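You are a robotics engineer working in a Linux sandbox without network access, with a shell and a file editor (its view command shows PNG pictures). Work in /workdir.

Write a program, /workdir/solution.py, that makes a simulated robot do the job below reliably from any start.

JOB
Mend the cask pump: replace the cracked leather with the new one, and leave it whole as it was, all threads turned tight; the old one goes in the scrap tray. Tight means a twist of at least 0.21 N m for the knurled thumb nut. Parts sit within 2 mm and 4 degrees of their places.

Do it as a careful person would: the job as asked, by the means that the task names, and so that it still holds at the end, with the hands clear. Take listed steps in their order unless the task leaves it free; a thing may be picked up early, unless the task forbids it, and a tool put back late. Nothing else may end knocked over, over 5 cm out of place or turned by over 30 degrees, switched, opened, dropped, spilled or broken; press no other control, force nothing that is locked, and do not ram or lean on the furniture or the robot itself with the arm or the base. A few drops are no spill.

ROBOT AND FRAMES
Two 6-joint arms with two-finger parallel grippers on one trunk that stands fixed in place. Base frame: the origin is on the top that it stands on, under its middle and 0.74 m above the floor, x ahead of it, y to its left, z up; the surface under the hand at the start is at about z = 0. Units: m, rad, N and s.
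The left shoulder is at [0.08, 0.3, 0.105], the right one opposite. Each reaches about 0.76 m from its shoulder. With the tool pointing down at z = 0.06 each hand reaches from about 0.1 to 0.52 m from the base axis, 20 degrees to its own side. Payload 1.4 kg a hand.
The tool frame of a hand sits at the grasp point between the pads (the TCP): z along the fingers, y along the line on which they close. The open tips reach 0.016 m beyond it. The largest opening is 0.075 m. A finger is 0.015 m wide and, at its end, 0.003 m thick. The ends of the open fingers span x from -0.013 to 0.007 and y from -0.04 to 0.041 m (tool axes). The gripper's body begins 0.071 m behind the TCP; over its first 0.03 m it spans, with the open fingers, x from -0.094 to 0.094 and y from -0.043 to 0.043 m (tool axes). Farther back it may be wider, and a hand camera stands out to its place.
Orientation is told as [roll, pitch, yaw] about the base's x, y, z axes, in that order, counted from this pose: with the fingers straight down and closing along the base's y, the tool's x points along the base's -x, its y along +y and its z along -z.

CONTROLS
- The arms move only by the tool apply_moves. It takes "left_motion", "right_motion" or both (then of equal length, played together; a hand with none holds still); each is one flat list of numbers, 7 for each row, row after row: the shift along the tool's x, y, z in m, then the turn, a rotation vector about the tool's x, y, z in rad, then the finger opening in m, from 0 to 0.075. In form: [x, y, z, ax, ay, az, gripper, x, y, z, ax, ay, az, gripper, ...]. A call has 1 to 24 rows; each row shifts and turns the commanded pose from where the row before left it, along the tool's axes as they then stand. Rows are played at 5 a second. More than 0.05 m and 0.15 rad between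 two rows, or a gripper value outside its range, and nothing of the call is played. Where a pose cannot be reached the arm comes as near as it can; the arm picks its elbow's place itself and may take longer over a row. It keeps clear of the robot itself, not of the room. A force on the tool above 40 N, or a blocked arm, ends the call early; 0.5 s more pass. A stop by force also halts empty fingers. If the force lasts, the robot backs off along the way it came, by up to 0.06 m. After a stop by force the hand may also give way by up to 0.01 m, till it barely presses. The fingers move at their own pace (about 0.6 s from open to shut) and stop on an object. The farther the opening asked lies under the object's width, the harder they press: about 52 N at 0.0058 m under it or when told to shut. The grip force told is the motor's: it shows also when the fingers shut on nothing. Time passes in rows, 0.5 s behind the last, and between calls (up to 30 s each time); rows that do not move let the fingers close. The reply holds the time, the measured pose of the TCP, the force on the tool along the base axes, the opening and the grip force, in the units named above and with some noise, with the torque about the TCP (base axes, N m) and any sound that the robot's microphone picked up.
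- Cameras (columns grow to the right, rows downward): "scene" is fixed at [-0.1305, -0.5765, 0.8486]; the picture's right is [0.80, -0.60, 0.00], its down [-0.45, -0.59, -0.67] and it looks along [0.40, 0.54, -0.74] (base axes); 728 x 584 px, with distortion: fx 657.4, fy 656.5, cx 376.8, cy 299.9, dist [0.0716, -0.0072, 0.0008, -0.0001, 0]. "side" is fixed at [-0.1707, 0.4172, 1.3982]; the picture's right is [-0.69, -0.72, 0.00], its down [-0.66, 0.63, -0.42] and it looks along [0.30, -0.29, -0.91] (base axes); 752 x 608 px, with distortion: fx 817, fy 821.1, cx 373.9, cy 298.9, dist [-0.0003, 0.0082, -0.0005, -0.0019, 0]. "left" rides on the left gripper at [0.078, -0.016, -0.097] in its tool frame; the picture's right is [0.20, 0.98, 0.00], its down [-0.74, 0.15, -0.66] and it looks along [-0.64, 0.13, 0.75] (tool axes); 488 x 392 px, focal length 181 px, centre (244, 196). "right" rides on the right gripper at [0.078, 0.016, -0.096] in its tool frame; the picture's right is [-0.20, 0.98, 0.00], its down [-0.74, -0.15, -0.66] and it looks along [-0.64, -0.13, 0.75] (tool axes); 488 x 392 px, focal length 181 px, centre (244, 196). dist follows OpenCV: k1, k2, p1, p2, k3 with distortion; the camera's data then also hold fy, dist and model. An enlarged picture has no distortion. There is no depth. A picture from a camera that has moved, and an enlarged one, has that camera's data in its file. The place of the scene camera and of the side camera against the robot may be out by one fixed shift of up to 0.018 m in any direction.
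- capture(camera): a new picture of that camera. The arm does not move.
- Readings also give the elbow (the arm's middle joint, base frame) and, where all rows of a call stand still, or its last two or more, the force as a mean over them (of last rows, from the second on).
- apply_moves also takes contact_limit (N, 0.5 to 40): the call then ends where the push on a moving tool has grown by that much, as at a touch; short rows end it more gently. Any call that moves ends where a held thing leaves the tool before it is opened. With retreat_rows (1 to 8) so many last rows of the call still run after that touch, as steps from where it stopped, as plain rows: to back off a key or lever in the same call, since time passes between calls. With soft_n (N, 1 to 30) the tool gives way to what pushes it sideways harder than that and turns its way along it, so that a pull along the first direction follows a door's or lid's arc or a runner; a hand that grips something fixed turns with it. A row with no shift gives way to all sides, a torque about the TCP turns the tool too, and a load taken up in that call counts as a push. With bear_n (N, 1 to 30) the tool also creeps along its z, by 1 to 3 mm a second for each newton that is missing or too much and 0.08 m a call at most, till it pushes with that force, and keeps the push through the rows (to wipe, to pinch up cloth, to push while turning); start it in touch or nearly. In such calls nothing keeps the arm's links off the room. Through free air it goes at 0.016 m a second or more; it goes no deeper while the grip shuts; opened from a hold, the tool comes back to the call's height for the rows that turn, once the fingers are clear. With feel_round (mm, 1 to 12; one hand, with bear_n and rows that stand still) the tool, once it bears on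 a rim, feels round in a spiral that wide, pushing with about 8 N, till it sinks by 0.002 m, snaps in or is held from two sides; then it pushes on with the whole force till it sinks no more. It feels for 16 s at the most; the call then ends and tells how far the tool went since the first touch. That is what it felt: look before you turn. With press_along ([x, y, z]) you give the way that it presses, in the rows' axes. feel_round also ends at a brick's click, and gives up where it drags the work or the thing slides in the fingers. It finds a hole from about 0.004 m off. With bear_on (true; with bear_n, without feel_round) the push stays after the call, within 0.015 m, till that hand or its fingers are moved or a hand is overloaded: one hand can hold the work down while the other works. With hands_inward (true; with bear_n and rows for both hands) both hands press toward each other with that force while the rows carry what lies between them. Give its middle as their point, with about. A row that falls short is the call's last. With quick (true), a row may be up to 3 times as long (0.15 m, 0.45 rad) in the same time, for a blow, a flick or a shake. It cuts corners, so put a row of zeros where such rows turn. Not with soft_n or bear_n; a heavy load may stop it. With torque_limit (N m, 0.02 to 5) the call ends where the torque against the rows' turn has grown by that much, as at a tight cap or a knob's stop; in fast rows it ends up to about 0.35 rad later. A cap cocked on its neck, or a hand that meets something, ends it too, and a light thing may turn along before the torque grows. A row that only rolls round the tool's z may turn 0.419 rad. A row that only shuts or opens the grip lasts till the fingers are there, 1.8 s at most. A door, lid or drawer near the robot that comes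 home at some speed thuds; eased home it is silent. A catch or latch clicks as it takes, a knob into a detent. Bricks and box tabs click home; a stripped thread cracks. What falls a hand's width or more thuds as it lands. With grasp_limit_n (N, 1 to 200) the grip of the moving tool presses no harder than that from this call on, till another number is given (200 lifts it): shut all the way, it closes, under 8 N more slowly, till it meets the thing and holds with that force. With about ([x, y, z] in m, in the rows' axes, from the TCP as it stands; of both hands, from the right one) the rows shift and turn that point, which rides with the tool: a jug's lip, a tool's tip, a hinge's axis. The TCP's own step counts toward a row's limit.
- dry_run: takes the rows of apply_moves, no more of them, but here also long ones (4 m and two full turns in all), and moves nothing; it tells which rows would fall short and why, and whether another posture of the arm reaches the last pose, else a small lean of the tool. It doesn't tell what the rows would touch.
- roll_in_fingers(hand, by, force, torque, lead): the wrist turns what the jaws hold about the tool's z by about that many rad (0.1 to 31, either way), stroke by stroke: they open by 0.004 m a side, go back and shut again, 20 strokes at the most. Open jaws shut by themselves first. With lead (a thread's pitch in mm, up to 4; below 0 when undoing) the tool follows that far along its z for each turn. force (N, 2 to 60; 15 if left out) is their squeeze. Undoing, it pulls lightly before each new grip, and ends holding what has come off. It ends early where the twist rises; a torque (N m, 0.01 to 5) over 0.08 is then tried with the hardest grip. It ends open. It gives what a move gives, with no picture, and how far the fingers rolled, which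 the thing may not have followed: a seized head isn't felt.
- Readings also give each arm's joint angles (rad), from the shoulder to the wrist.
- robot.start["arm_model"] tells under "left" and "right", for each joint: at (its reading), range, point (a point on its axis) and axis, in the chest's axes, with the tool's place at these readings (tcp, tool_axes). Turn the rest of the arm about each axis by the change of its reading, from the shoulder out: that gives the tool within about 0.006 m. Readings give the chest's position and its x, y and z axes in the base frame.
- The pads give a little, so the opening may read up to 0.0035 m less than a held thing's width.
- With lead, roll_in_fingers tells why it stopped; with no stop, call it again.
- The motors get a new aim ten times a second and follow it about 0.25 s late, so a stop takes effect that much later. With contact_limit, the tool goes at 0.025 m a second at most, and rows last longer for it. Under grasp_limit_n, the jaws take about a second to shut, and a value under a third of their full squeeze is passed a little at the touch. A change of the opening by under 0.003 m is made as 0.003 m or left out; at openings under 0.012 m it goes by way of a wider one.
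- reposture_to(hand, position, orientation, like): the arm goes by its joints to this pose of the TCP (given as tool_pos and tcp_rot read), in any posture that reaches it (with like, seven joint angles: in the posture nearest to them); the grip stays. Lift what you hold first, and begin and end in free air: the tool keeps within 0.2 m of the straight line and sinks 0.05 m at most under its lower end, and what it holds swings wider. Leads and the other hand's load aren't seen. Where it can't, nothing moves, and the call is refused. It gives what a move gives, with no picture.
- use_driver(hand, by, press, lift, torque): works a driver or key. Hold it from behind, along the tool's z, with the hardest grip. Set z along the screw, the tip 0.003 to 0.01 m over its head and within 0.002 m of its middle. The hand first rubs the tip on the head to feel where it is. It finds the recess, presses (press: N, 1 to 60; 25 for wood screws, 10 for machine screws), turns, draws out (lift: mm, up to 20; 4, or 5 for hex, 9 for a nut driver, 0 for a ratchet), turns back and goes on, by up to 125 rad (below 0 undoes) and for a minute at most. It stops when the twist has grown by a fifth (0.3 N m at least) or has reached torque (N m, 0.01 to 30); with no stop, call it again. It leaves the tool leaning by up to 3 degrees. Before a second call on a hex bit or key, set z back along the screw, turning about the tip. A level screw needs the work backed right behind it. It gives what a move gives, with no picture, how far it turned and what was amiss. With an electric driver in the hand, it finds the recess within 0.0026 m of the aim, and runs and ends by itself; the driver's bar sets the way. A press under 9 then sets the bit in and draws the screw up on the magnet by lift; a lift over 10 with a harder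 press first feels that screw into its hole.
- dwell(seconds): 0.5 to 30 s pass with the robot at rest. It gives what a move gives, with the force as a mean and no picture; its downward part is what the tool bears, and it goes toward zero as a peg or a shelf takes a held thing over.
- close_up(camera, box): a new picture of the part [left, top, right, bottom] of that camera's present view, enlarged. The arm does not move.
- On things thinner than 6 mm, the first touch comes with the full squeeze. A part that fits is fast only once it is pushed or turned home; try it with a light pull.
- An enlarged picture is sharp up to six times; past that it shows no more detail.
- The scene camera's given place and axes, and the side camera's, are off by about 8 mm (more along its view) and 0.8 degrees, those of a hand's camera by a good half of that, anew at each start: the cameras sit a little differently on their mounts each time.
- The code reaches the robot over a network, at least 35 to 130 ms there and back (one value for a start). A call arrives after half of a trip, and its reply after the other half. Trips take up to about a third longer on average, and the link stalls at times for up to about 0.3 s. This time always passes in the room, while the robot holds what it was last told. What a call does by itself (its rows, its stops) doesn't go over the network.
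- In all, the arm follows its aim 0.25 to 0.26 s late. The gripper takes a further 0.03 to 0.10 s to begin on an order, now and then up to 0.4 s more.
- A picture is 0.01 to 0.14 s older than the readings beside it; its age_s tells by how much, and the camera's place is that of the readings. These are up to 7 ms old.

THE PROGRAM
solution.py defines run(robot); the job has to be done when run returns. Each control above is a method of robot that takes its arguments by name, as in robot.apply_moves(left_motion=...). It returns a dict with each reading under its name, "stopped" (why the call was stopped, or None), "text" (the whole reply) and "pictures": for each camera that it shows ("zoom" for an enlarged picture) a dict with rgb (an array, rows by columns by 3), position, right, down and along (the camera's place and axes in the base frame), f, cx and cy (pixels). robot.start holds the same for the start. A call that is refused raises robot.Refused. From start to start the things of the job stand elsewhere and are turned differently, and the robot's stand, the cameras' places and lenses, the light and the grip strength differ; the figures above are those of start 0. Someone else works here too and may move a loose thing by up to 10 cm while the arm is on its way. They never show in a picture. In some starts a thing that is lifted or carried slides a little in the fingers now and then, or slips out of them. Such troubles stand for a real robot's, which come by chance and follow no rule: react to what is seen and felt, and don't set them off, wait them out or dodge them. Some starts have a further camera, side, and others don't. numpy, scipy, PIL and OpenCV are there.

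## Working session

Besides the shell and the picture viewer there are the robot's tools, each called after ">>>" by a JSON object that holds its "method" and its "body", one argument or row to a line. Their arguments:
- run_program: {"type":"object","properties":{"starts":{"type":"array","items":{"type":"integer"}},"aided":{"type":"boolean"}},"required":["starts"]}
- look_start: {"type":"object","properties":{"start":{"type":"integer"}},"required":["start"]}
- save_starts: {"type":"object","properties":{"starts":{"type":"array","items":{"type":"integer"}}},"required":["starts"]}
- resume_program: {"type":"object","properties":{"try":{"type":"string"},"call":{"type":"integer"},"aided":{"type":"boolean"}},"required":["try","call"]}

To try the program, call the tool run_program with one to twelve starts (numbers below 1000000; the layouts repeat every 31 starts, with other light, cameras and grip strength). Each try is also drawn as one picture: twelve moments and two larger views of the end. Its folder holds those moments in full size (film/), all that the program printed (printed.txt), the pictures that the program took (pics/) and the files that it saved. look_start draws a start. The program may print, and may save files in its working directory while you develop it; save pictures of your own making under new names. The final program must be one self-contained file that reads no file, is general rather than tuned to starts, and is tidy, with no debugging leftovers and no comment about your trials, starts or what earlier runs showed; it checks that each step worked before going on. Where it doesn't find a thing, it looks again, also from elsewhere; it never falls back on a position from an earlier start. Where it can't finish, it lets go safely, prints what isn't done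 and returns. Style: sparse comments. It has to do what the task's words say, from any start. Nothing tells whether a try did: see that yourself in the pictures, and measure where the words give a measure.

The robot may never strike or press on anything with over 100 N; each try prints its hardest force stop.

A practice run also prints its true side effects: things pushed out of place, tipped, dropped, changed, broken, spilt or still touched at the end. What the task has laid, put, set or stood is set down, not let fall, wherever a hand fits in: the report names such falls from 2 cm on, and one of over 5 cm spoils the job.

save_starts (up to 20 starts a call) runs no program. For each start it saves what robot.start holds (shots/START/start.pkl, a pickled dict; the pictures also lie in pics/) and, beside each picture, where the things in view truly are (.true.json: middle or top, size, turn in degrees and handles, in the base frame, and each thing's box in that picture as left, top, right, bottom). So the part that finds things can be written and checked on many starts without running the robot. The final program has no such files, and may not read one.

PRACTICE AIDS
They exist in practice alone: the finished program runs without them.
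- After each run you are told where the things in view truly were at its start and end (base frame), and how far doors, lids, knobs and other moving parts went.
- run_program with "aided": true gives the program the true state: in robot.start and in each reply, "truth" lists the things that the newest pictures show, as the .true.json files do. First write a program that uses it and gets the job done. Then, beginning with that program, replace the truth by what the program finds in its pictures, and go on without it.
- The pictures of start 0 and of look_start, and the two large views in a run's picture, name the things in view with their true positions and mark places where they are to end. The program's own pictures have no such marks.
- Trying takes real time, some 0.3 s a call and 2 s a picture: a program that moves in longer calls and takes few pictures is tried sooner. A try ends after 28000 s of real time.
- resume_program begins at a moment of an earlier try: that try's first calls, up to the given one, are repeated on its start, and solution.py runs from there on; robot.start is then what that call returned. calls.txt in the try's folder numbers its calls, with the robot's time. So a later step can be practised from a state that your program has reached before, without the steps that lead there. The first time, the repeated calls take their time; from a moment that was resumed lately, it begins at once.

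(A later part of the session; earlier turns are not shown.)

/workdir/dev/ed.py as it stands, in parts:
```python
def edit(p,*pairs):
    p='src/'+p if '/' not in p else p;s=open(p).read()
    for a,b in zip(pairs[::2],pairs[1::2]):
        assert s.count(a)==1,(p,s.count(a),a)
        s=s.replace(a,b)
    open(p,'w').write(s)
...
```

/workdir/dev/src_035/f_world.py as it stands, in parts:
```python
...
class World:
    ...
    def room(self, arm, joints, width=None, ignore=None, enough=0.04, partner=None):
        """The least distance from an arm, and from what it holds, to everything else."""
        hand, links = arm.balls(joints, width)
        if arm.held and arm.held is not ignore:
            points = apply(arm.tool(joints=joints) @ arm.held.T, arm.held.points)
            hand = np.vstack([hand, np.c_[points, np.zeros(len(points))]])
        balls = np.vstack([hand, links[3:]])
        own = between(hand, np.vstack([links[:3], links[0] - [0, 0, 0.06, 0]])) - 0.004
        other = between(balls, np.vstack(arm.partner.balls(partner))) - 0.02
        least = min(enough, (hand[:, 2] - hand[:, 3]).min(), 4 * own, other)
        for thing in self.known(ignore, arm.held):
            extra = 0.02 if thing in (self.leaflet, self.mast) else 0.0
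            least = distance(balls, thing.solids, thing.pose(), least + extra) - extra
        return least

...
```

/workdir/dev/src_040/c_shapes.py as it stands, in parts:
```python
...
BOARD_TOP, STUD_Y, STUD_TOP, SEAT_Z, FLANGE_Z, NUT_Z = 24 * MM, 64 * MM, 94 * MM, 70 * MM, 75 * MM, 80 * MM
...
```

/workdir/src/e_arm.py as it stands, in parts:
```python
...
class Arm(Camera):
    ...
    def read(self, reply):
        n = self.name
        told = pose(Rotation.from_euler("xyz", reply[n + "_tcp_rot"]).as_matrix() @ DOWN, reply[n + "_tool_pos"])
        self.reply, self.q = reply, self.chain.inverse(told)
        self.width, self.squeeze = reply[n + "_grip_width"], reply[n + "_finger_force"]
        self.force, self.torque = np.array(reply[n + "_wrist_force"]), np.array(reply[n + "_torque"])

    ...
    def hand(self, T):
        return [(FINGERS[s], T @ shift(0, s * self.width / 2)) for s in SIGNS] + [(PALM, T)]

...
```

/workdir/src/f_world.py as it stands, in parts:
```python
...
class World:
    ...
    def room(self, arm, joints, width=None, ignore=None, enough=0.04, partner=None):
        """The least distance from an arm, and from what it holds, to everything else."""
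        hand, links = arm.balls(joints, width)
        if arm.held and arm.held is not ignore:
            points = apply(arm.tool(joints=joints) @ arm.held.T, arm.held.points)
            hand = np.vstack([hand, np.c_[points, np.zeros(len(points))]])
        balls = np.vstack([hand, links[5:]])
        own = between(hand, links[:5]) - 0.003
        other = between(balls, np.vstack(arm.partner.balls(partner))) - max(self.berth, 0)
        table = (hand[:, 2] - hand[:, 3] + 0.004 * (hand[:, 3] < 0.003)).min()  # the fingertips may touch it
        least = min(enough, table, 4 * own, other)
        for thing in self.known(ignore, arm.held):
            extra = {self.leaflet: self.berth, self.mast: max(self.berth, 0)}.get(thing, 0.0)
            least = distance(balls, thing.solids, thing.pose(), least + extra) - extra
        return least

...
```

```bash
cd /workdir && cat src/c_shapes.py src/d_kin.py; cat dev/t34.py
```

```text
# ---------------------------------------------------------------- shapes, in mm

def lathe(rings, x=0, y=0, n=32):
    a = np.arange(n) * 2 * np.pi / n
    return np.vstack([np.c_[x + r * np.cos(a), y + r * np.sin(a), np.full(n, z)] for r, z in rings])


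def lying(rings, z):
    return lathe(rings, n=16)[:, ::-1] + [0, 0, z]


SIGNS = (1, -1)
CORNERS = list(product(SIGNS, SIGNS))
BOARD_TOP, STUD_Y, STUD_TOP, SEAT_Z, FLANGE_Z, NUT_Z = 24 * MM, 64 * MM, 94 * MM, 70 * MM, 75 * MM, 80 * MM

BOARD_EDGE = [(0.3, 0), (1.5, 0.4), (2.6, 1.5), (3, 3), (3, 21), (2.6, 22.5), (1.5, 23.6), (0.3, 24)]
BASE = [
    Solid(np.vstack([lathe(BOARD_EDGE, 57 * i, 97 * j, 12) for i, j in CORNERS]), "board"),
    *(Solid(lathe([(4.9, 24), (3.9, 26.3)], 45 * i, 85 * j, 16), "steel") for i, j in CORNERS),
    Solid(lathe([(41.9, 24), (41.9, 29)], n=48), "green"),
    Solid(lathe([(39, 29), (22, 39)]), "green", False),
    Solid(lathe([(22, 30), (22, 61)]), "green", False),
    Solid(np.vstack([lathe([(14, 61), (14, 70)], 0, 64 * j, 16) for j in SIGNS]
                    + [list(product((-35.6, 35.6), (-7.5, 7.5), (61, 70)))]), "green"),
    Solid(lathe([(34, 70), (34, 73.5)]), "green", False),
    Solid(lying([(8, 20), (8, 60)], 45), "brass", False),
    *(Solid(lathe([(3.9, 70), (3.9, 93), (3, 94)], 0, 64 * j, 16), "steel") for j in SIGNS),
]
BARREL = [
    Solid(lathe([(34, 0), (34, 5)], n=48), "brass"),
    *(Solid(lathe([(13, 0), (13, 5)], 0, 64 * j), "brass") for j in SIGNS),
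    *(Solid([(i * x, j * y, z) for i in SIGNS for x, y in ((27.4, 15), (11.3, 56)) for z in (0, 5)], "brass")
      for j in SIGNS),
    Solid(lathe([(23.9, 5), (23.9, 100)]), "brass"),
    Solid(lathe([(27, 100), (27, 110), (12, 115)]), "brass"),
    Solid(lathe([(3.5, 115), (3.5, 140)], n=12), "steel", False),
    Solid(lying([(7.6, -30.6), (9, -10), (9, 10), (7.6, 30.6)], 143.1), "handle"),
    Solid(lying([(6.9, -20), (6.9, -46)], 84), "brass"),
    Solid(np.vstack([lying([(6.9, -46), (6, -56)], 84), lathe([(6.9, 72)], -62.5, 0, 12)]), "brass", False),
    Solid(lathe([(6.9, 62), (6.9, 72)], -62.5, 0, 16), "brass"),
]
NUT = [
    Solid(lathe([(13.9, 5), (13.9, 17)]), "steel"),
    Solid(lathe([(9, 0), (9, 5)]), "steel"),
    *(Solid(lathe([(r, z), (r, z + way)]), "steel face") for r, z, way in ((13.9, 17, 0.02), (13.9, 5, -0.02), (9, 0, -0.02))),
    *(Solid(lathe([(4.2, z - 0.05), (4.2, z + 0.05)], n=16), "hole") for z in (0, 17)),
]
LEATHERS = {look: [Solid(lathe([(29, 0), (29, 5)], n=48), look),
                   Solid(lathe([(10.5, 5), (10.5, 17.8), (7.3, 18.9), (2.6, 19.5)]), "brass")]
            for look in ("leather", "cracked")}
TRAY_SKIN = np.vstack([lathe([(8, 0), (11, 3), (11.7, 22)], 43 * i, 58 * j) for i, j in CORNERS])
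TRAY = [Solid(TRAY_SKIN[part], "tray") for part in (TRAY_SKIN[:, 0] > 49, TRAY_SKIN[:, 0] < -49, TRAY_SKIN[:, 1] > 64,
                                                    TRAY_SKIN[:, 1] < -64, TRAY_SKIN[:, 2] < 4)]
TRAY_FLOOR = 4 * MM
LEAFLET = [Solid([(x, 210 * j, z) for j in SIGNS for x, z in ((-96, 0), (-94, 0), (55, 265), (57, 265))], "paper", False),
           Solid(list(product((-90, 96), (-210, 210), (0, 2))), "paper", False),
           Solid([(x, 130 * j, z) for j in SIGNS for x, z in ((-90, 0), (96, 0), (30, 215))], "paper", False)]
# The figures printed on the leaflet, by their corners in cm from its top left.
FIGURES = [[(2, 8), (6, 4), (13, 8), (10, 12)], [(15, 14), (15, 9), (22, 6), (26, 14)], [(32, 13), (35, 6), (37, 13)],
           [(4, 25), (8, 19), (11, 26)], [(17, 24), (21, 16), (25, 26)], [(29, 18), (40, 18), (40, 25), (29, 25)]]
MAST = [Solid(lathe([(58, 0), (58, 45), (40, 90)], n=12), "hand", False),
        Solid(np.vstack([lathe([(28, 60)], n=8), lathe([(28, 700)], -260, 0, 8)]), "hand", False)]

# A finger from its tip up: z, x of its back edge, y of its inner and of its outer face.
FINGER = [(13.7, -5.5, -0.4, 2.85), (11.6, -7.4, -0.3, 3.2), (-13, -31, 1.0, 7.64), (-49.5, -61.6, 2.9, 23),
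          (-62, -94, 3.6, 24)]
FINGER_FRONT = 5.7
FINGERS = {s: [Solid([(x, s * y, z) for z, back, inner, outer in FINGER[a:b]
                      for x in (FINGER_FRONT, back) for y in (inner, outer)], "hand", a < 3)
               for a, b in ((0, 3), (2, 4), (3, 5))] for s in SIGNS}
PALM = [Solid(list(product((-94, 6), (-44, 44), (-58, -90))), "hand", False),
        Solid(lathe([(30, -90), (30, -190)], -44, 0, 12), "hand", False)]
FOOT = [Solid(lathe([(45, 0), (62, 70), (62, 135)], n=12), "hand", False),
        Solid(list(product((-38, 38), (-102, 102), (0, 6))), "hand", False)]
LINK = [Solid(lathe([(40, -30), (48, 290)], n=8), "hand", False)]


def beads(*points, step=7):
    """Balls (x, y, z, radius) in m along a line through points given in mm."""
    return np.vstack([np.linspace(a, b, int(norm(np.subtract(a, b)[:3]) / step) + 2)
                      for a, b in zip(points, points[1:])]) * MM


FINGER_BALLS = np.vstack([beads(*[(x if x else back + 1, (inner, outer)[k], z - 1, 2 + (13.7 - z) / 25)
                                  for z, back, inner, outer in FINGER])
                          for x in (FINGER_FRONT - 1, None) for k in (0, 1)])
PALM_BALLS = np.vstack([beads(*[(x, y, -78, 16) for x, y in ((-8, 32), (-82, 32), (-82, -32), (-8, -32), (-8, 32))], step=12),
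                        beads((-44, 0, -105, 38), (-44, 0, -180, 38), (-105, 0, -166, 42), step=25)])


def hand_balls(width):
    return np.vstack([PALM_BALLS, *((FINGER_BALLS + [0, width / 2, 0, 0]) * [1, s, 1, 1] for s in SIGNS)])


# ---------------------------------------------------------------- the arm's geometry

LOW = np.array([-2.583, -1.535, 0.035, -1.535, 0.035, -2.059])
HIGH = np.array([3.019, 2.059, 3.054, 1.535, 3.106, 2.059])
SHOULDER = np.array([0.02, 0.105])
UPPER_ARM, FOREARM, FOREARM_RISE, WRIST = 0.264, np.hypot(0.245, 0.06), np.arctan2(0.06, 0.245), 0.074
WRIST_IN_TOOL = np.array([-0.044, 0.0, -0.1663])
LEVEL_TOOL = np.array([[0.0, 0, 1], [0, 1, 0], [-1, 0, 0]])


class Chain:
    """One arm's kinematics in the base frame; side is 1 for the left arm and -1 for the right."""

    def __init__(self, side, foot):
        self.side, self.foot = side, np.array([foot[0], foot[1], 0.0])

    def frames(self, q):
        """The tool's pose, a point on each joint and each joint's axis."""
        s = self.side
        out = np.array([np.cos(q[0]), -s * np.sin(q[0]), 0])
        across = np.array([-out[1], out[0], 0])
        fore, pitch = q[1] + q[2] - np.pi / 2 - FOREARM_RISE, q[1] + q[2] + q[3] - np.pi / 2
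        shoulder = self.foot + SHOULDER[0] * out + SHOULDER[1] * UP
        elbow = shoulder + UPPER_ARM * (np.sin(q[1]) * out + np.cos(q[1]) * UP)
        bend = elbow + FOREARM * (np.cos(fore) * out - np.sin(fore) * UP)
        ahead, top = np.cos(pitch) * out - np.sin(pitch) * UP, np.sin(pitch) * out + np.cos(pitch) * UP
        wrist = bend + WRIST * ahead
        R = np.array([ahead, across, top]).T @ rot([0, 0, s * (q[4] - np.pi / 2)]) @ rot([-s * q[5], 0, 0]) @ LEVEL_TOOL
        points = np.array([self.foot, shoulder, elbow, bend, wrist, wrist])
        axes = np.array([-s * UP, across, across, across, s * top, -s * R[:, 2]])
        return pose(R, wrist - R @ WRIST_IN_TOOL), points, axes

    def forward(self, q):
        return self.frames(q)[0]

    def jacobian(self, q):
        T, points, axes = self.frames(q)
        return np.vstack([np.cross(axes, T[:3, 3] - points).T, axes.T])

    def weights(self, q, payload):
        """The torques of the arm's own weight and of a payload (N) on the joints."""
        T, P, axes = self.frames(q)
        centres = np.array([(P[1] + P[2]) / 2, (P[2] + P[3]) / 2, P[4], *apply(T, [(-0.035, 0, -0.09), (0.004, 0, 0.01)])])
        levers = np.einsum("mjc,jc->mj", np.cross(UP, centres[:, None] - P), axes)
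        levers *= np.arange(6) <= np.array([[1], [2], [4], [5], [5]])
        return np.array([14.4, 9.6, 8.5, 6.9]) @ levers[:4], payload * levers[4]

    def inverse(self, T):
        s = self.side
        wrist = apply(T, WRIST_IN_TOOL) - self.foot
        azimuth = heading(wrist)
        R = rot(-UP * azimuth) @ T[:3, :3] @ LEVEL_TOOL.T
        pitch = np.arctan2(-R[2, 0], R[0, 0])
        x, z = np.array([norm(wrist[:2]) - WRIST * np.cos(pitch), wrist[2] + WRIST * np.sin(pitch)]) - SHOULDER
        fold = (x * x + z * z - UPPER_ARM ** 2 - FOREARM ** 2) / (2 * UPPER_ARM * FOREARM)
        fold = np.arccos(np.clip(fold, -1, 1))
        raised = np.arctan2(x, z) - np.arctan2(FOREARM * np.sin(fold), UPPER_ARM + FOREARM * np.cos(fold))
        elbow = fold + FOREARM_RISE
        return np.array([-s * azimuth, raised, elbow, pitch + np.pi / 2 - raised - elbow,
                         np.pi / 2 + s * np.arcsin(np.clip(R[1, 0], -1, 1)), s * np.arctan2(R[1, 2], R[1, 1])])


def joint_room(q):
    """How far the joints are from their ends and the elbow from straight."""
    return min((q - LOW).min(), (HIGH - q).min(), (q[2] - FOREARM_RISE - 0.2) / 3, (1.3 - abs(q[4] - np.pi / 2)))

exec(open('dev/lib.py').read())
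from multiprocessing import Pool
cv2.setNumThreads(1)
def world(s,rng):
    r=Fake(s);r.Refused=KeyError;j=Job(r);O=shift(*-r.C)
    for a in j.arms+j.cameras: a.origin=O
    def at(n,d=90): t=r.tr[n];return O@shift(*t['centre'][:2])@spin((t['yaw']+d)*DEG)
    j.mast.T=O;j.base.T=np.eye(4);j.barrel.T=j.barrel.homes[0];j.leaflet.T=at('leaflet');j.tray.T=at('scrap tray');j.new.T=at('new leather')
    for a in j.arms: a.q=a.aim=REST.copy();a.allows=lambda p:True
    return j,r
def one(s):
    rng=np.random.default_rng(s+1000);j,r=world(s,rng);out=[];t=j.nuts[0]
    for k in range(6):
        p0=np.array([rng.normal()*.04,rng.choice([-1,1])*rng.uniform(.06,.14),0]);a=heading(p0)+rng.normal()*1.2;d=rng.exponential(.11);le=90 if rng.uniform()<.2+d*2 else rng.choice([0,180,180])
        R=spin(a+np.pi/2+rng.normal()*.5)@pose(rot([0,le*DEG,0]));T=None
        for x in np.arange(0,d+.2,.003):
            p=p0+rot(UP*a)[:,0]*x;fl=.024*(abs(p[0])<.058 and abs(p[1])<.098);U=t.touching(shift(*p)@R,fl);P=np.c_[apply(raised(U,.001),t.points),np.zeros(len(t.points))]
            free=all(distance(P,o.solids,o.pose(),.1)>.0005 for o in j.known(t)) and all(distance(P,FOOT[1:],shift(*b.foot()),.1)>0 for b in j.arms) and p[0]+r.C[0]<.7
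            if free: T=U
            if T is not None and (x>d or not free and T[2,3]<.02): break
        if T is None: continue
        t.T=T
        try: j.any_takes(t);out.append('ok')
        except OutOfReach:
            j.barrel.missing=True;o=j.takes(t,T,j.arms,ANY_TILT);j.barrel.missing=False
            near=min(j.known(t),key=lambda o:distance(np.r_[t.middle(),.014][None],o.solids,o.pose(),1))
            out.append(f"{s} lean {le} at {t.middle()*1000} base {(t.middle()+r.C)[:2]*1000} {near.name} {distance(np.r_[t.middle(),.014][None],near.solids,near.pose(),1)*1000:.0f} w/o barrel {len(o)}")
    return out
if __name__=='__main__':
  with Pool() as p: O=sum(p.map(one,range(31)),[])
  print(O.count('ok'),len(O));print('\n'.join(o for o in O if o!='ok'))
```

```bash
cd /workdir && cat src/g_find.py src/e_arm.py
```

```text
# ---------------------------------------------------------------- finding things

GRID = 0.004
WORKPLACE = np.array([0.35, 0.0, 0.0])
LEAFLET_YAWS, LEAFLET_XS, LEAFLET_YS = np.arange(-42, 43, 6) * DEG, np.arange(0.1, 0.9, 0.01), np.linspace(0.79, -0.79, 159)


def patches(picture, camera, thing, grid):
    """For each point of a grid on the table, how much the picture has patches of the thing's colours above it."""
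    score = 0
    for look, height, radius in thing.marks:
        uv = picture.project(apply(inv(camera), grid + UP * height * MM))
        tints, shown = sample(picture.tints, np.clip(uv, -9, 9999)), picture.shows(uv)
        tints -= np.median(tints[shown], axis=0) - TINTS[0] if shown.any() else 0
        own, table = (np.exp(-np.square(tints - TINTS[k]).sum(-1) / 0.06) for k in (LOOKS.index(look), 0))
        patch = shown * np.maximum(own - table, 0) / (own + table + 0.05)
        score += sum(s * cv2.GaussianBlur(patch, (0, 0), k * radius * MM / GRID) for s, k in ((1, 0.55), (-1, 1.3)))
    return score


def blobs(picture, camera, thing, grid, before=None):
    """Likewise for a mirroring thing: how much a round patch stands out, and differs from an earlier picture."""
    _, height, radius = thing.marks[0]
    X = apply(inv(camera), grid + UP * height * MM)
    across = np.cross(X, [0, 1, 0])
    axes = [v / np.linalg.norm(v, axis=-1, keepdims=True) * radius * MM for v in (across, np.cross(X, across))]

    def spokes(picture):
        uv, *ends = (np.float32(np.clip(picture.project(X + v), -99, 9999)) for v in (0, *axes))
        image = np.log(picture.smooth + 14)
        image -= np.median(sample(image, uv)[picture.shows(uv) & shown], axis=0)
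        for angle in AROUND[::2]:
            way = np.cos(angle) * (ends[0] - uv) + np.sin(angle) * (ends[1] - uv)
            yield np.array([sample(image, uv + k * way) for k in (0.5, 0.7, 0.9, 1.4, 1.7)])

    def step(a, b):
        return np.abs(a - b).max(-1)

    shown = picture.shows(picture.project(X))
    if not shown.any():
        return shown * 0.0
    rim = change = inside = 0
    for now, then in zip(spokes(picture), spokes(before or picture)):
        rim += np.clip((step(now[:3], now[3]).max(0) - 0.7 * step(now[3], now[4])) / 0.15, 0, 1) / 12
        change += np.clip((step(now[:3], then[:3]).mean(0) - 0.5 * step(now[4], then[4])) / 0.12, 0, 1) / 12
        inside += now[:3].mean(0) / 12
    r, g, b = np.moveaxis(inside, -1, 0)
    coloured = sum(np.square(np.maximum(np.abs(value - usual) / span - 1, 0))
                   for value, usual, span in ((r - g, -0.05, 0.12), (g - b, -0.1, 0.18), (g, -0.15, 0.45)))
    known = before.shows(before.project(X)) if before else False
    return shown * rim ** 2 * np.exp(-2 * coloured) * np.where(known, 0.1 + change, 0.7)


def leaflet_votes(picture, camera, scene):
    """How well the leaflet's figures show, for each turn about the base and each place in cm after that turn."""
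    pairs = []
    for corners in FIGURES:
        for a, b in zip(np.array(corners), np.roll(corners, -1, 0)):
            out = 1.2 * (b - a)[::-1] * [1, -1] / norm(b - a)
            pairs += [(p + out, p - out) for p in np.linspace(a, b, int(norm(b - a) / 2) + 2)[1:-1]]
    column, row = np.round(pairs).astype(int).T[..., None]
    coarse = np.stack(np.meshgrid(*(np.arange(2, size, 4) for size in picture.size)), -1)
    clear = np.isinf(cast(scene, picture.rays(coarse.reshape(-1, 2)))[0]).reshape(coarse.shape[:2])
    blue = np.log(cv2.GaussianBlur(picture.smooth[..., 2], (0, 0), 1.2) + 14)
    blue[cv2.resize(np.uint8(clear), blue.shape[::-1]) == 0] = np.nan
    y, up = np.meshgrid(np.linspace(1, -1, 201), np.linspace(1, 0, 31))
    strip, slide, scores = np.stack([-0.098 + 0.149 * up, y, 0.257 * up], -1), np.arange(len(LEAFLET_YS)), []
    for yaw, x in product(LEAFLET_YAWS, LEAFLET_XS):
        uv = picture.project(apply(inv(camera) @ spin(yaw) @ shift(x), strip))
        outer, inner = np.where(picture.shows(uv), sample(blue, np.clip(uv, -9, 9999)), np.nan)[row, column + slide]
        votes = np.clip((outer - inner) / 0.25, -1, 1)
        scores.append(np.nansum(votes, 0) / np.sqrt(len(votes) * (np.isfinite(votes).sum(0) + 1)))
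    scores = np.maximum(scores, 0).reshape(len(LEAFLET_YAWS), len(LEAFLET_XS), -1) ** 2
    return 0.3 * scores + 0.7 * maximum_filter(scores, (1, 5, 3))


class Finder(World):
    votes = 0.0

    def scene(self, camera, *but):
        parts = [(thing.shape(), thing.pose()) for thing in self.known(*but)] + self.arms[0].parts() + self.arms[1].parts()
        return [(solids, inv(camera) @ T) for solids, T in parts]

    def floor(self, point, but):
        """The height of what lies under a point."""
        top = max(point[2], BOARD_TOP + 0.02)
        below = [(thing.solids, shift(-point[0], -point[1], -top) @ thing.T)
                 for thing in self.known(but) if thing in (self.base, self.tray)]
        return max(top - cast(below, -UP[None])[0][0], 0.0)

    def guesses(self, thing, eye, spot):
        """The ways in which a thing may lie so that it is seen from `eye` at a spot."""
        for (angle, side), level in product(thing.rests, (0, BOARD_TOP, SEAT_Z)):
            lying = pose(rot([0, angle * DEG, 0])) @ spin(-side * DEG) @ shift(*-thing.middle(np.eye(4)))
            height = -apply(lying, thing.points)[:, 2].min()
            point = eye + (spot - eye) * (eye[2] - level - height) / (eye[2] - spot[2])
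            floor = self.floor(point, thing)
            if abs(floor - level) < 0.012:
                yaws = 1 if angle % 180 == 0 and isinstance(thing, (Nut, Leather)) else thing.yaws
                yield [shift(*point[:2], floor + height) @ spin(2 * np.pi * k / yaws) @ lying for k in range(yaws)]

    def match(self, picture, camera, thing, groups, sigma, loose, tip=0.005):
        """How well the best of these guesses fits, and its pose."""
        others, best = self.scene(camera, thing, self.leaflet), (0.0, None)

        def fitted(T, sigma, turn):
            fit = Fit(picture, lambda x: [(thing.solids, inv(camera) @ T @ nudge(x)), *others],
                      thing.resting(sigma, turn, loose, tip, T))
            framed = picture.shows(picture.project(apply(fit.scene[0][1], thing.points))).mean()
            whole = len(Outline(picture, fit.scene[:1], 1).uv) / max(framed, 0.1)
            return fit.quality(0, max((len(fit.hits) + whole) / 2.1, 20), thing.faint(T)), T @ nudge(fit.x)

        for group in groups:
            if best[0] < 0.93:
                rough = sorted((fitted(T, sigma, 2.5 / thing.yaws) for T in group), key=SCORE, reverse=True)
                best = max(best, rough[0], *(fitted(T, sigma / 2, 0.08) for _, T in rough[:2]), key=SCORE)
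        log_match(picture, camera, thing, best)
        return best

    def spots(self, eye, picture, thing, middle, reach):
        """Points near `middle` where the picture may show the thing, the likeliest first."""
        steps, camera = np.arange(-reach, reach, GRID), eye.camera()
        grid = np.stack(np.meshgrid(middle[0] + steps, middle[1] + steps, 0.0), -1)[:, :, 0]
        score = blobs(picture, camera, thing, grid, eye.before) if thing in self.nuts else patches(picture, camera, thing, grid)
        peaks = (score == maximum_filter(score, 9)) & (score > 0.03)
        points, score = grid[peaks] + UP * thing.marks[0][1] * MM, score[peaks]
        rays = apply(inv(camera), points)
        far = np.linalg.norm(rays, axis=1)
        met, look = cast(self.scene(camera, thing), rays / far[:, None])
        odds = {"hand": 0.4, "paper": 0.5, "steel": 0.4, "steel face": 0.1, "hole": 0.1, "brass": 0.1}
        score *= np.array([odds.get(name, 1) for name in LOOKS])[look] * np.where(met > far - 0.12, 1, 0.3)
        return points[np.argsort(-score)[:(score > 0.03).sum()]]

    def spot(self, eye, thing, middle, reach):
        """Searches one camera's view for a thing; gives how well it fits, and its pose or None."""
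        picture = eye.picture(box(middle * [1, 1, 0] + UP * thing.size / 3, reach, reach, thing.size / 3))
        best = (thing.proof, None)
        for point in self.spots(eye, picture, thing, middle, reach)[:4 + self.mishaps]:
            picture = eye.picture(box(point, 0.6 * thing.size + 0.04))
            groups = self.guesses(thing, eye.camera()[:3, 3], point)
            found = self.match(picture, eye.camera(), thing, groups, 0.003 + thing.size / 9, 0.001 + thing.size / 100, 0.008)
            best = max(best, found, key=SCORE)
            if best[0] > thing.proof + 0.17:
                break
        return best

    def eyes(self, point):
        """Sets of cameras, one after another, each ready to look at a point."""
        yield self.cameras
        for arm in self.nearest_arms(point):
            poses = sorted(self.sights(arm, point * [1, 1, 0], 0.4, 0.04, (5, 20, 35)), key=lambda T: T[0, 3])
            for T in poses[:1] + poses[1:][-1:]:
                self.rest(arm.partner)
                self.travel(arm, T)
                yield [arm, *self.cameras]

    def candidates(self, thing, middle, reaches):
        for eyes in self.eyes(middle):
            for reach in reaches:
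                quality, T = max((self.spot(eye, thing, middle, reach) for eye in eyes), key=SCORE)
                if T is not None:
                    yield quality, T
        raise Lost(thing, "can't be found")

    def nearest_arms(self, point):
        return sorted(self.arms, key=lambda arm: norm(arm.foot() - point))

    def face(self, point, reach, arms=None):
        """Brings a hand's camera close to a point; gives that arm."""
        for arm in arms or self.nearest_arms(point):
            poses = [] if arm.held else self.sights(arm, point, reach, 0.035)
            if poses:
                if not arms:
                    self.rest(arm.partner)
                arm.grip = OPEN
                self.travel(arm, poses[0])
                return arm
        return None

    def at_home(self, thing, last):
        """Looks whether a thing that was last over the pump is on its place there, perhaps askew."""
        homes = [T for T in thing.homes if norm(T[:2, 3] - last[:2]) < 0.04 and last[2] > SEAT_Z - 0.01]
        if not homes:
            return False
        thing.T, thing.missing = homes[-1], False
        arm = self.face(thing.T[:3, 3], 0.14 + thing.size)
        if not arm:
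            return False
        self.look(arm)
        for sigma, loose, tip in ((0.002, 0.002, 0.03), (0.008, 0.004, 0.15)):
            quality, T = self.match(arm.picture(thing.surround(0.03)), arm.camera(), thing, [homes], sigma, loose, tip)
            if quality > 0.7:
                thing.T = T
                return self.look(arm, {thing: thing.resting(0.002, 0.02, 0.002, 0.02)}, thing.surround(0.04))
        return False

    def find(self, thing):
        """Finds a thing anew, beginning where it was last, and makes sure of it from close by."""
        last = thing.T[:3, 3]
        if self.at_home(thing, last):
            return
        thing.missing = True
        self.stand_back()
        for first, T in self.candidates(thing, last, (0.17, 0.45)):
            point = thing.middle(T)
            thing.T, thing.missing = thing.settled(T, self.floor(point, thing)), False
            arm, quality = self.face(point, 0.17 + thing.size), first - 0.15
            if arm:
                groups = [[thing.T], *self.guesses(thing, point + UP, point)]
                quality, T = self.match(arm.picture(thing.surround(0.03)), arm.camera(), thing, groups, 0.008, 0.002)
            if 0.7 * quality + 0.3 * first > thing.proof:
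                thing.T = thing.settled(T, self.floor(thing.middle(T), thing))
                return
            thing.missing = True

    def note_leaflet(self, eyes):
        """Adds these cameras' votes for the leaflet's pose; tells whether it is sure."""
        for eye in eyes:
            self.votes += leaflet_votes(eye.picture(), inv(self.mast.T) @ eye.camera(), self.scene(eye.camera(), self.leaflet))
        yaw, x, y = np.unravel_index(self.votes.argmax(), self.votes.shape)
        if self.votes.max() > 0.25:
            self.leaflet.T = self.mast.T @ spin(LEAFLET_YAWS[yaw]) @ shift(LEAFLET_XS[x], LEAFLET_YS[y])
            log_leaflet(self)
        return self.votes.max() > 0.7

    def draw_back(self, arm):
        """Up and back from the start, after a swing toward the middle if that leaves more room."""
        def way(swing):
            aside = arm.joints() + [swing, 0, 0, 0, 0, 0]
            path = [*np.linspace(arm.joints(), aside, 5), *np.linspace(aside, np.r_[aside[0], REST[1:]], 16)]
            return min(self.room(arm, joints, enough=0.012) for joints in path[6:]) - 0.1 * swing, path

        arm.follow(max(map(way, (0, 0.08, 0.16, 0.24)), key=SCORE)[1])

    def find_pump(self):
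        """Looks before and after drawing the arms back, and makes the pump's frame the common one."""
        parts = [(self.base, np.eye(4)), (self.barrel, self.barrel.homes[0]), *zip(self.nuts, STUDS)]
        whole = [Solid(apply(T, solid.points) / MM, LOOKS[solid.look], solid.traced) for thing, T in parts for solid in thing.solids]
        pump = Thing("pump", whole, marks=[("green", 45, 35), ("board", 24, 70), ("brass", 130, 28)], proof=0.45)
        seen = {eye: self.spot(eye, pump, WORKPLACE, 0.4) for eye in self.cameras}
        pump.T = max(seen.values(), key=SCORE)[1]
        self.things.append(pump)
        self.note_leaflet(self.cameras + self.arms)
        for arm in self.arms:
            self.draw_back(arm)
        self.note_leaflet(self.cameras + self.arms)
        seen = {eye: max(seen[eye], self.spot(eye, pump, WORKPLACE, 0.4), key=SCORE) for eye in self.cameras}
        pump.T = max(seen.values(), key=SCORE)[1]
        if pump.T is None:
            pump.T = next(self.candidates(pump, WORKPLACE, (0.4,)))[1]
        self.things.remove(pump)
        for eye in self.cameras + self.arms:
            T = seen.get(eye, (0, None))[1]
            T = pump.T if T is None or norm(gap(T, pump.T)) > 0.15 else T
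            eye.origin = inv(shift(*T[:2 if eye in self.arms else 3, 3]) @ spin(heading(T[:3, 0])))
        for thing in self.known():
            thing.T = self.arms[0].origin @ thing.T
        for thing, T in parts:
            thing.T = T

    def find_leaflet(self):
        """The drawn-back hands are above its top, so they may swing round to look for it."""
        sure = self.note_leaflet([])
        for arm, turn in product(self.arms, (-0.4, -0.8, REST[0])):
            if not sure:
                arm.follow(np.linspace(arm.joints(), np.r_[turn, REST[1:3], 1.45, REST[4:]], 6), rest=2)
                sure = self.note_leaflet([arm, *self.cameras])

    def calibrate(self, arm):
        """Learns an arm's error from pictures of the pump, the first of them from afar."""
        for reach, room in ((0.36, 0.07), (0.24, 0.035)):
            for T in self.sights(arm, UP * SEAT_Z, reach, room)[:8:2]:
                self.travel(arm, T)
                if self.look(arm, {self.barrel: self.barrel.resting(0.0005, 0.005)}):
                    break
            else:
                raise Trouble(f"the {arm.name} hand's camera doesn't find the pump")
        self.rest(arm)

    def look_round(self):
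        for arm in self.arms:
            arm.take_command()
            arm.find_mount()
        self.find_pump()
        self.find_leaflet()
        for arm in self.arms:
            arm.find_mount()

    def survey(self):
        self.stand_back()
        for arm in self.arms:
            self.calibrate(arm)
        for eye in self.cameras:
            eye.before = eye.picture(box(np.zeros(3), 0.35, 0.45, 0))
        for thing in (self.tray, self.new):
            thing.T = thing.settled(next(self.candidates(thing, np.zeros(3), (0.4,)))[1])

# ---------------------------------------------------------------- cameras and arms

OPEN = 0.075
FRICTION = np.array([7.5, 4.2, 5.5, 12.5, 16.5, 14]) * 1e-3
FRICTION_BY_LOAD = np.array([2.4, 2.4, 2.4, 7, 7, 7]) * 1e-3
SAG = np.array([0, -2, -4, -1, 0, 0]) * 1e-3
GIVE = np.array([12.5, 12.5, 12.5, 100, 100, 100]) * 1e-3
LEVERS = np.array([0.3, 0.3, 0.3, 0.24, 0.17, 0.08])
MOUNT_DOUBT = spread(0.0025, 0.0025, 0.0055, [0.005] * 3)
LOCAL_DOUBT = spread([0.0009] * 3, [0.003] * 3)


class Camera:
    def __init__(self, robot, name):
        self.robot, self.name = robot, name
        self.wide = Picture(robot.start["pictures"][name])
        self.origin, self.before = np.eye(4), None

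    def camera(self):
        return self.origin @ self.wide.told

    def picture(self, points=None):
        """A new picture; with points, one enlarged to hold them."""
        if points is None:
            return Picture(self.robot.capture(camera=self.name)["pictures"][self.name])
        uv, size = self.wide.project(apply(inv(self.camera()), points)), self.wide.size
        half = np.clip((np.ptp(uv, axis=0) / size).max(), 1 / 6, 1) * size / 2
        middle = np.clip((uv.max(0) + uv.min(0)) / 2, half, size - half)
        part = np.round(np.r_[middle - half, middle + half]).astype(int).tolist()
        return Picture(self.robot.close_up(camera=self.name, box=part)["pictures"]["zoom"])


class Arm(Camera):
    """Poses are true ones in the pump's frame; `error` holds what pictures have told about the readings:
    a shift and turn of the foot, joint offsets, and a last small part that only holds near the newest picture."""

    def __init__(self, robot, name):
        super().__init__(robot, name)
        self.side = 1 if name == "left" else -1
        self.chain = Chain(self.side, robot.start["arm_model"][name]["point"][0])
        self.read(robot.start)
        self.aim, self.command, self.grip = self.q.copy(), self.chain.forward(self.q), OPEN
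        self.held, self.partner, self.payload, self.rows_played = None, None, 0.0, 0
        self.mount = self.told_mount = inv(self.chain.forward(self.q)) @ self.wide.told
        self.error, self.mount_quality = np.zeros(18), 0.6
        self.doubt = block_diag(spread([0.016] * 3, 0.004, 0.004, 0.015, 0.006, 0.009, 0.006, [0.04] * 3), LOCAL_DOUBT)
        self.seen_at, self.trim = self.q.copy(), np.zeros((2, 6))

    def read(self, reply):
        n = self.name
        told = pose(Rotation.from_euler("xyz", reply[n + "_tcp_rot"]).as_matrix() @ DOWN, reply[n + "_tool_pos"])
        self.reply, self.q = reply, self.chain.inverse(told)
        self.width, self.squeeze = reply[n + "_grip_width"], reply[n + "_finger_force"]
        self.force, self.torque = np.array(reply[n + "_wrist_force"]), np.array(reply[n + "_torque"])

    def foot(self):
        return apply(self.origin, self.chain.foot)

    def stand(self, error):
        return self.origin @ shift(*self.chain.foot) @ nudge(error[:6]) @ shift(*-self.chain.foot)

    def backlash(self, lag):
        return np.array([-0.0035 * np.tanh(3 * lag[0] / FRICTION[0]), 0, 0, 0, 0, 0])

    def joints(self, error=None):
        error = self.error if error is None else error
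        return self.q + self.backlash(self.aim - self.q) + error[6:12]

    def tool(self, error=None, joints=None):
        error = self.error if error is None else error
        joints = self.joints(error) if joints is None else joints
        return self.stand(error) @ self.chain.forward(joints) @ nudge(error[12:])

    def solve(self, T):
        return self.chain.inverse(inv(self.stand(self.error)) @ T @ inv(nudge(self.error[12:])))

    def balls(self, joints=None, width=None):
        """Balls (x, y, z, radius) that cover the hand, and others that cover the arm."""
        joints = self.joints() if joints is None else joints
        stalk = np.linspace((-16, -4 * self.side, -122, 10), (88, -18 * self.side, -108, 20), 8) * MM
        hand = np.vstack([hand_balls(width or max(self.width, self.grip)), stalk])
        hand[:, :3] = apply(self.tool(joints=joints), hand[:, :3])
        P = apply(self.stand(self.error), self.chain.frames(joints)[1])
        links = np.vstack([P[0] + UP * 0.02, P[0] + UP * 0.055, np.linspace(P[1], P[2], 7), np.linspace(P[2], P[3], 7)])
        return hand, np.c_[links, [0.036, 0.042] + [0.05] * 14]

    def hand(self, T):
        return [(FINGERS[s], T @ shift(0, s * self.width / 2)) for s in SIGNS] + [(PALM, T)]

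    def parts(self):
        _, P, axes = self.chain.frames(self.joints())
        ways = [(P[k + 1] - P[k]) / norm(P[k + 1] - P[k]) for k in (1, 2)]
        links = [(LINK, pose(np.c_[axes[1], np.cross(z, axes[1]), z], p)) for z, p in zip(ways, P[1:])]
        return self.hand(self.tool()) + [(solids, self.stand(self.error) @ T) for solids, T in (*links, (FOOT, shift(*P[0])))]

    def camera(self):
        return self.tool() @ self.mount

    def picture(self, points=None):
        picture = super().picture(points)
        self.q = self.chain.inverse(picture.told @ inv(self.told_mount))
        return picture

    def find_mount(self):
        """Finds how the camera sits from the fingers in its picture."""
        picture = self.picture(apply(self.tool(), [(0, -0.06, 0.03), (0, 0.06, 0.03), (0, 0.065, -0.05), (0, -0.065, -0.05)]))
        fit = Fit(picture, lambda x: self.hand(inv(self.told_mount @ nudge(x))), MOUNT_DOUBT, 2)
        found = min(fit.quality(0), fit.quality(1)), self.told_mount @ nudge(fit.x)
        log("mount", self.name, round(found[0], 2), fit.x * 1000)
        self.mount_quality, self.mount = max((self.mount_quality, self.mount), found, key=SCORE)

    def take_command(self):
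        """Sets the commanded pose to the one that is read, so that it is known."""
        T, q = self.chain.forward(self.q), self.q
        with suppress(self.robot.Refused):
            self.read(self.robot.reposture_to(hand=self.name, position=T[:3, 3].tolist(), like=np.insert(q, 2, 0).tolist(),
                                              orientation=Rotation.from_matrix(T[:3, :3] @ DOWN).as_euler("xyz").tolist()))
            self.command, self.aim, self.rows_played = T, q, 0

    def send(self, aims, **options):
        """Plays motor aims, one a row."""
        rows = []
        for aim in aims:
            aim = np.clip(aim, LOW + 0.005, HIGH - 0.005)
            for n in range(2, 99):
                poses = [self.chain.forward(q) for q in np.linspace(self.aim, aim, n)]
                steps = [gap(np.eye(4), inv(A) @ B) for A, B in zip(poses, poses[1:])]
                if all(norm(step[:3]) < 0.04 and norm(step[3:]) < 0.145 for step in steps):
                    break
            for T in poses[1:]:
                step = np.round(gap(np.eye(4), inv(self.command) @ T), 4)
                self.command = self.command @ nudge(step)
                rows.append([*step, self.grip])
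            self.aim = aim
        self.rows_played += len(rows)
        for first in range(0, len(rows), 24):
            options[self.name + "_motion"] = np.ravel(rows[first:first + 24]).tolist()
            try:
                self.read(self.robot.apply_moves(**options))
                self.partner.read(self.reply)
                stopped = self.reply["stopped"] or "out of reach" in self.reply["text"]
            except self.robot.Refused as refusal:
                stopped = refusal
            if stopped:
                log("STOP", self.name, stopped, [l for l in self.reply["text"].split("\n") if "out of reach" in l])
                self.command, self.aim = self.chain.forward(self.q), self.q
                self.take_command()
                if self.held and "left the tool" in str(stopped):
                    self.lose()
                return False
        return True

    def lose(self):
        thing = self.held
        thing.give(None)
        self.payload, self.trim = 0.0, 0 * self.trim
        raise Lost(thing, "slipped out")

    def drag(self, q, push=0.0):
        """How far friction holds each joint back, and how far weight pulls it off its aim."""
        own, load = self.chain.weights(q, self.payload - push)
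        return [FRICTION + FRICTION_BY_LOAD * np.abs(own + load), SAG - GIVE * load] + self.trim

    @contextmanager
    def learning(self):
        """Learns the drag under the present load from a short move through free air."""
        before = self.q
        yield
        if self.held:
            friction, sag = self.drag(self.q)
            lag, step = self.aim - self.q - sag, self.q - before
            way = np.where(np.abs(step) > 0.002, np.sign(step), np.sign(lag) * (np.abs(lag) > friction))
            miss = np.clip(lag - way * friction, -friction, friction)
            self.trim = self.trim + 0.45 * miss * [way, np.abs(way)]
            log("trim", way, miss * np.abs(way) * LEVERS * 1000)

    def aims(self, path, push=0.0):
        """Motor aims for true joint angles: ahead of each joint by what holds it back,
        and so that the fingertips bear down with `push` N."""
        aims, last = [], self.joints()
        friction, sag = self.drag(self.q)
        way = np.clip((self.aim - self.q - sag) / friction, -1, 1)
        for joints in path:
            way = np.clip(way + (joints - last) * LEVERS / 0.0003, -1, 1)
            friction, sag = self.drag(joints, push)
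            aims.append(joints - self.error[6:12] - self.backlash(way * friction) + way * friction + sag)
            last = joints
        return aims

    def follow(self, path, rest=1, push=0.0, **options):
        aims = self.aims(path, push)
        return self.send(aims + aims[-1:] * rest, **options)

    def allows(self, path):
        """Asks the robot whether it would follow a path without meeting itself."""
        aims = self.aims(path)
        poses = [self.command] + [self.chain.forward(aims[round(k)]) for k in np.linspace(0, len(aims) - 1, 24)]
        rows = [[*gap(np.eye(4), inv(A) @ B), self.grip] for A, B in zip(poses, poses[1:])]
        with suppress(self.robot.Refused):
            return "would meet" not in self.robot.dry_run(**{self.name + "_motion": np.ravel(rows).tolist()})["text"]
        return True

    def line(self, T, pace=0.02, start=None):
        start = self.tool() if start is None else start
        step = gap(start, T)
        n = int(max(norm(step[:3]) / pace, norm(step[3:]) / min(0.12, pace * 10))) + 1
        return [self.solve(moved(start, step * (i + 1) / n)) for i in range(n)]

    def move(self, T, pace=0.02, **options):
        return self.follow(self.line(T, pace), **options)

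    def settle(self, T, within=0.001, tries=6, point=np.eye(4)):
        """Corrects the aim until the tool stands at T, judged at a point that rides with it."""
        for _ in range(tries):
            miss = gap(self.tool() @ point, T @ point)
            if norm(miss[:3]) < within and norm(miss[3:]) < 20 * within:
                break
            friction, sag = self.drag(self.q)
            need, lag = self.solve(T) - self.joints(), self.aim - self.q - sag
            ahead = np.sign(need) * np.clip(lag * np.sign(need), 0.7 * friction, (1.7 + self.payload / 6) * friction)
            aim = np.where(np.abs(need) * LEVERS > within / 4, self.q + need + ahead + sag, self.aim)
            with self.learning():
                self.send([aim, aim])
        return norm(gap(self.tool() @ point, T @ point)[:3])

    def bear(self, load):
        """Takes up a load (N), or hands it over, without moving."""
        aim = self.aim - self.drag(self.q)[1]
        self.payload, self.trim = load, 0 * self.trim
        friction, sag = self.drag(self.q)
        aim = np.clip(aim, self.q - friction, self.q + friction) + sag
        if norm((aim - self.aim) * LEVERS) > 0.003:
            self.send(np.linspace(self.aim, aim, 5)[1:])

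    def set_grip(self, width, **options):
        self.grip = width
        self.send([self.aim], **options)


def aimed(point, azimuth, tilt):
    """The tool at a point, leaning from straight down toward an azimuth."""
    return pose(rot(UP * azimuth) @ rot([0, -tilt, 0]) @ DOWN, point)
```

```bash
cd /workdir && export OMP_NUM_THREADS=1 OPENBLAS_NUM_THREADS=1 && python - <<'E'
exec(open('dev/ed.py').read())
edit('src/f_world.py','''        balls = np.vstack([hand, links[5:]])
''','''        hand[:, 2] = np.maximum(hand[:, 2], min(hand[:, 2].min(), BOARD_TOP + 0.003) + 0.004)  # the tips may touch a floor
        balls = np.vstack([hand, links[5:]])
''','''        table = (hand[:, 2] - hand[:, 3] + 0.004 * (hand[:, 3] < 0.003)).min()  # the fingertips may touch it
        least = min(enough, table, 4 * own, other)
''','''        least = min(enough, (hand[:, 2] - hand[:, 3]).min(), 4 * own, other)
''')
E
cat dev/ed.py; python dev/build.py && time python dev/t34.py
```

```text
def edit(p,*pairs):
    p='src/'+p if '/' not in p else p;s=open(p).read()
    for a,b in zip(pairs[::2],pairs[1::2]):
        assert s.count(a)==1,(p,s.count(a),a)
        s=s.replace(a,b)
    open(p,'w').write(s)
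def span(p,a,b,new):
    p='src/'+p if '/' not in p else p;s=open(p).read();i=s.index(a);j=s.index(b,i) if b else len(s)
    open(p,'w').write(s[:i]+new+s[j:])
183 186
1 lean 90 at [-243.4  130.1   13.9] base [113.6 280.1] new leather 93 w/o barrel 0
12 lean 180 at [-18.6 -55.2  29.1] base [238.4  94.8] pump's foot -9 w/o barrel 0
29 lean 180 at [  3.4 -56.6  29.1] base [ 260.4 -106.6] pump's foot -9 w/o barrel 0
real	2m2.069s
user	3m41.970s
sys	0m0.609s
```

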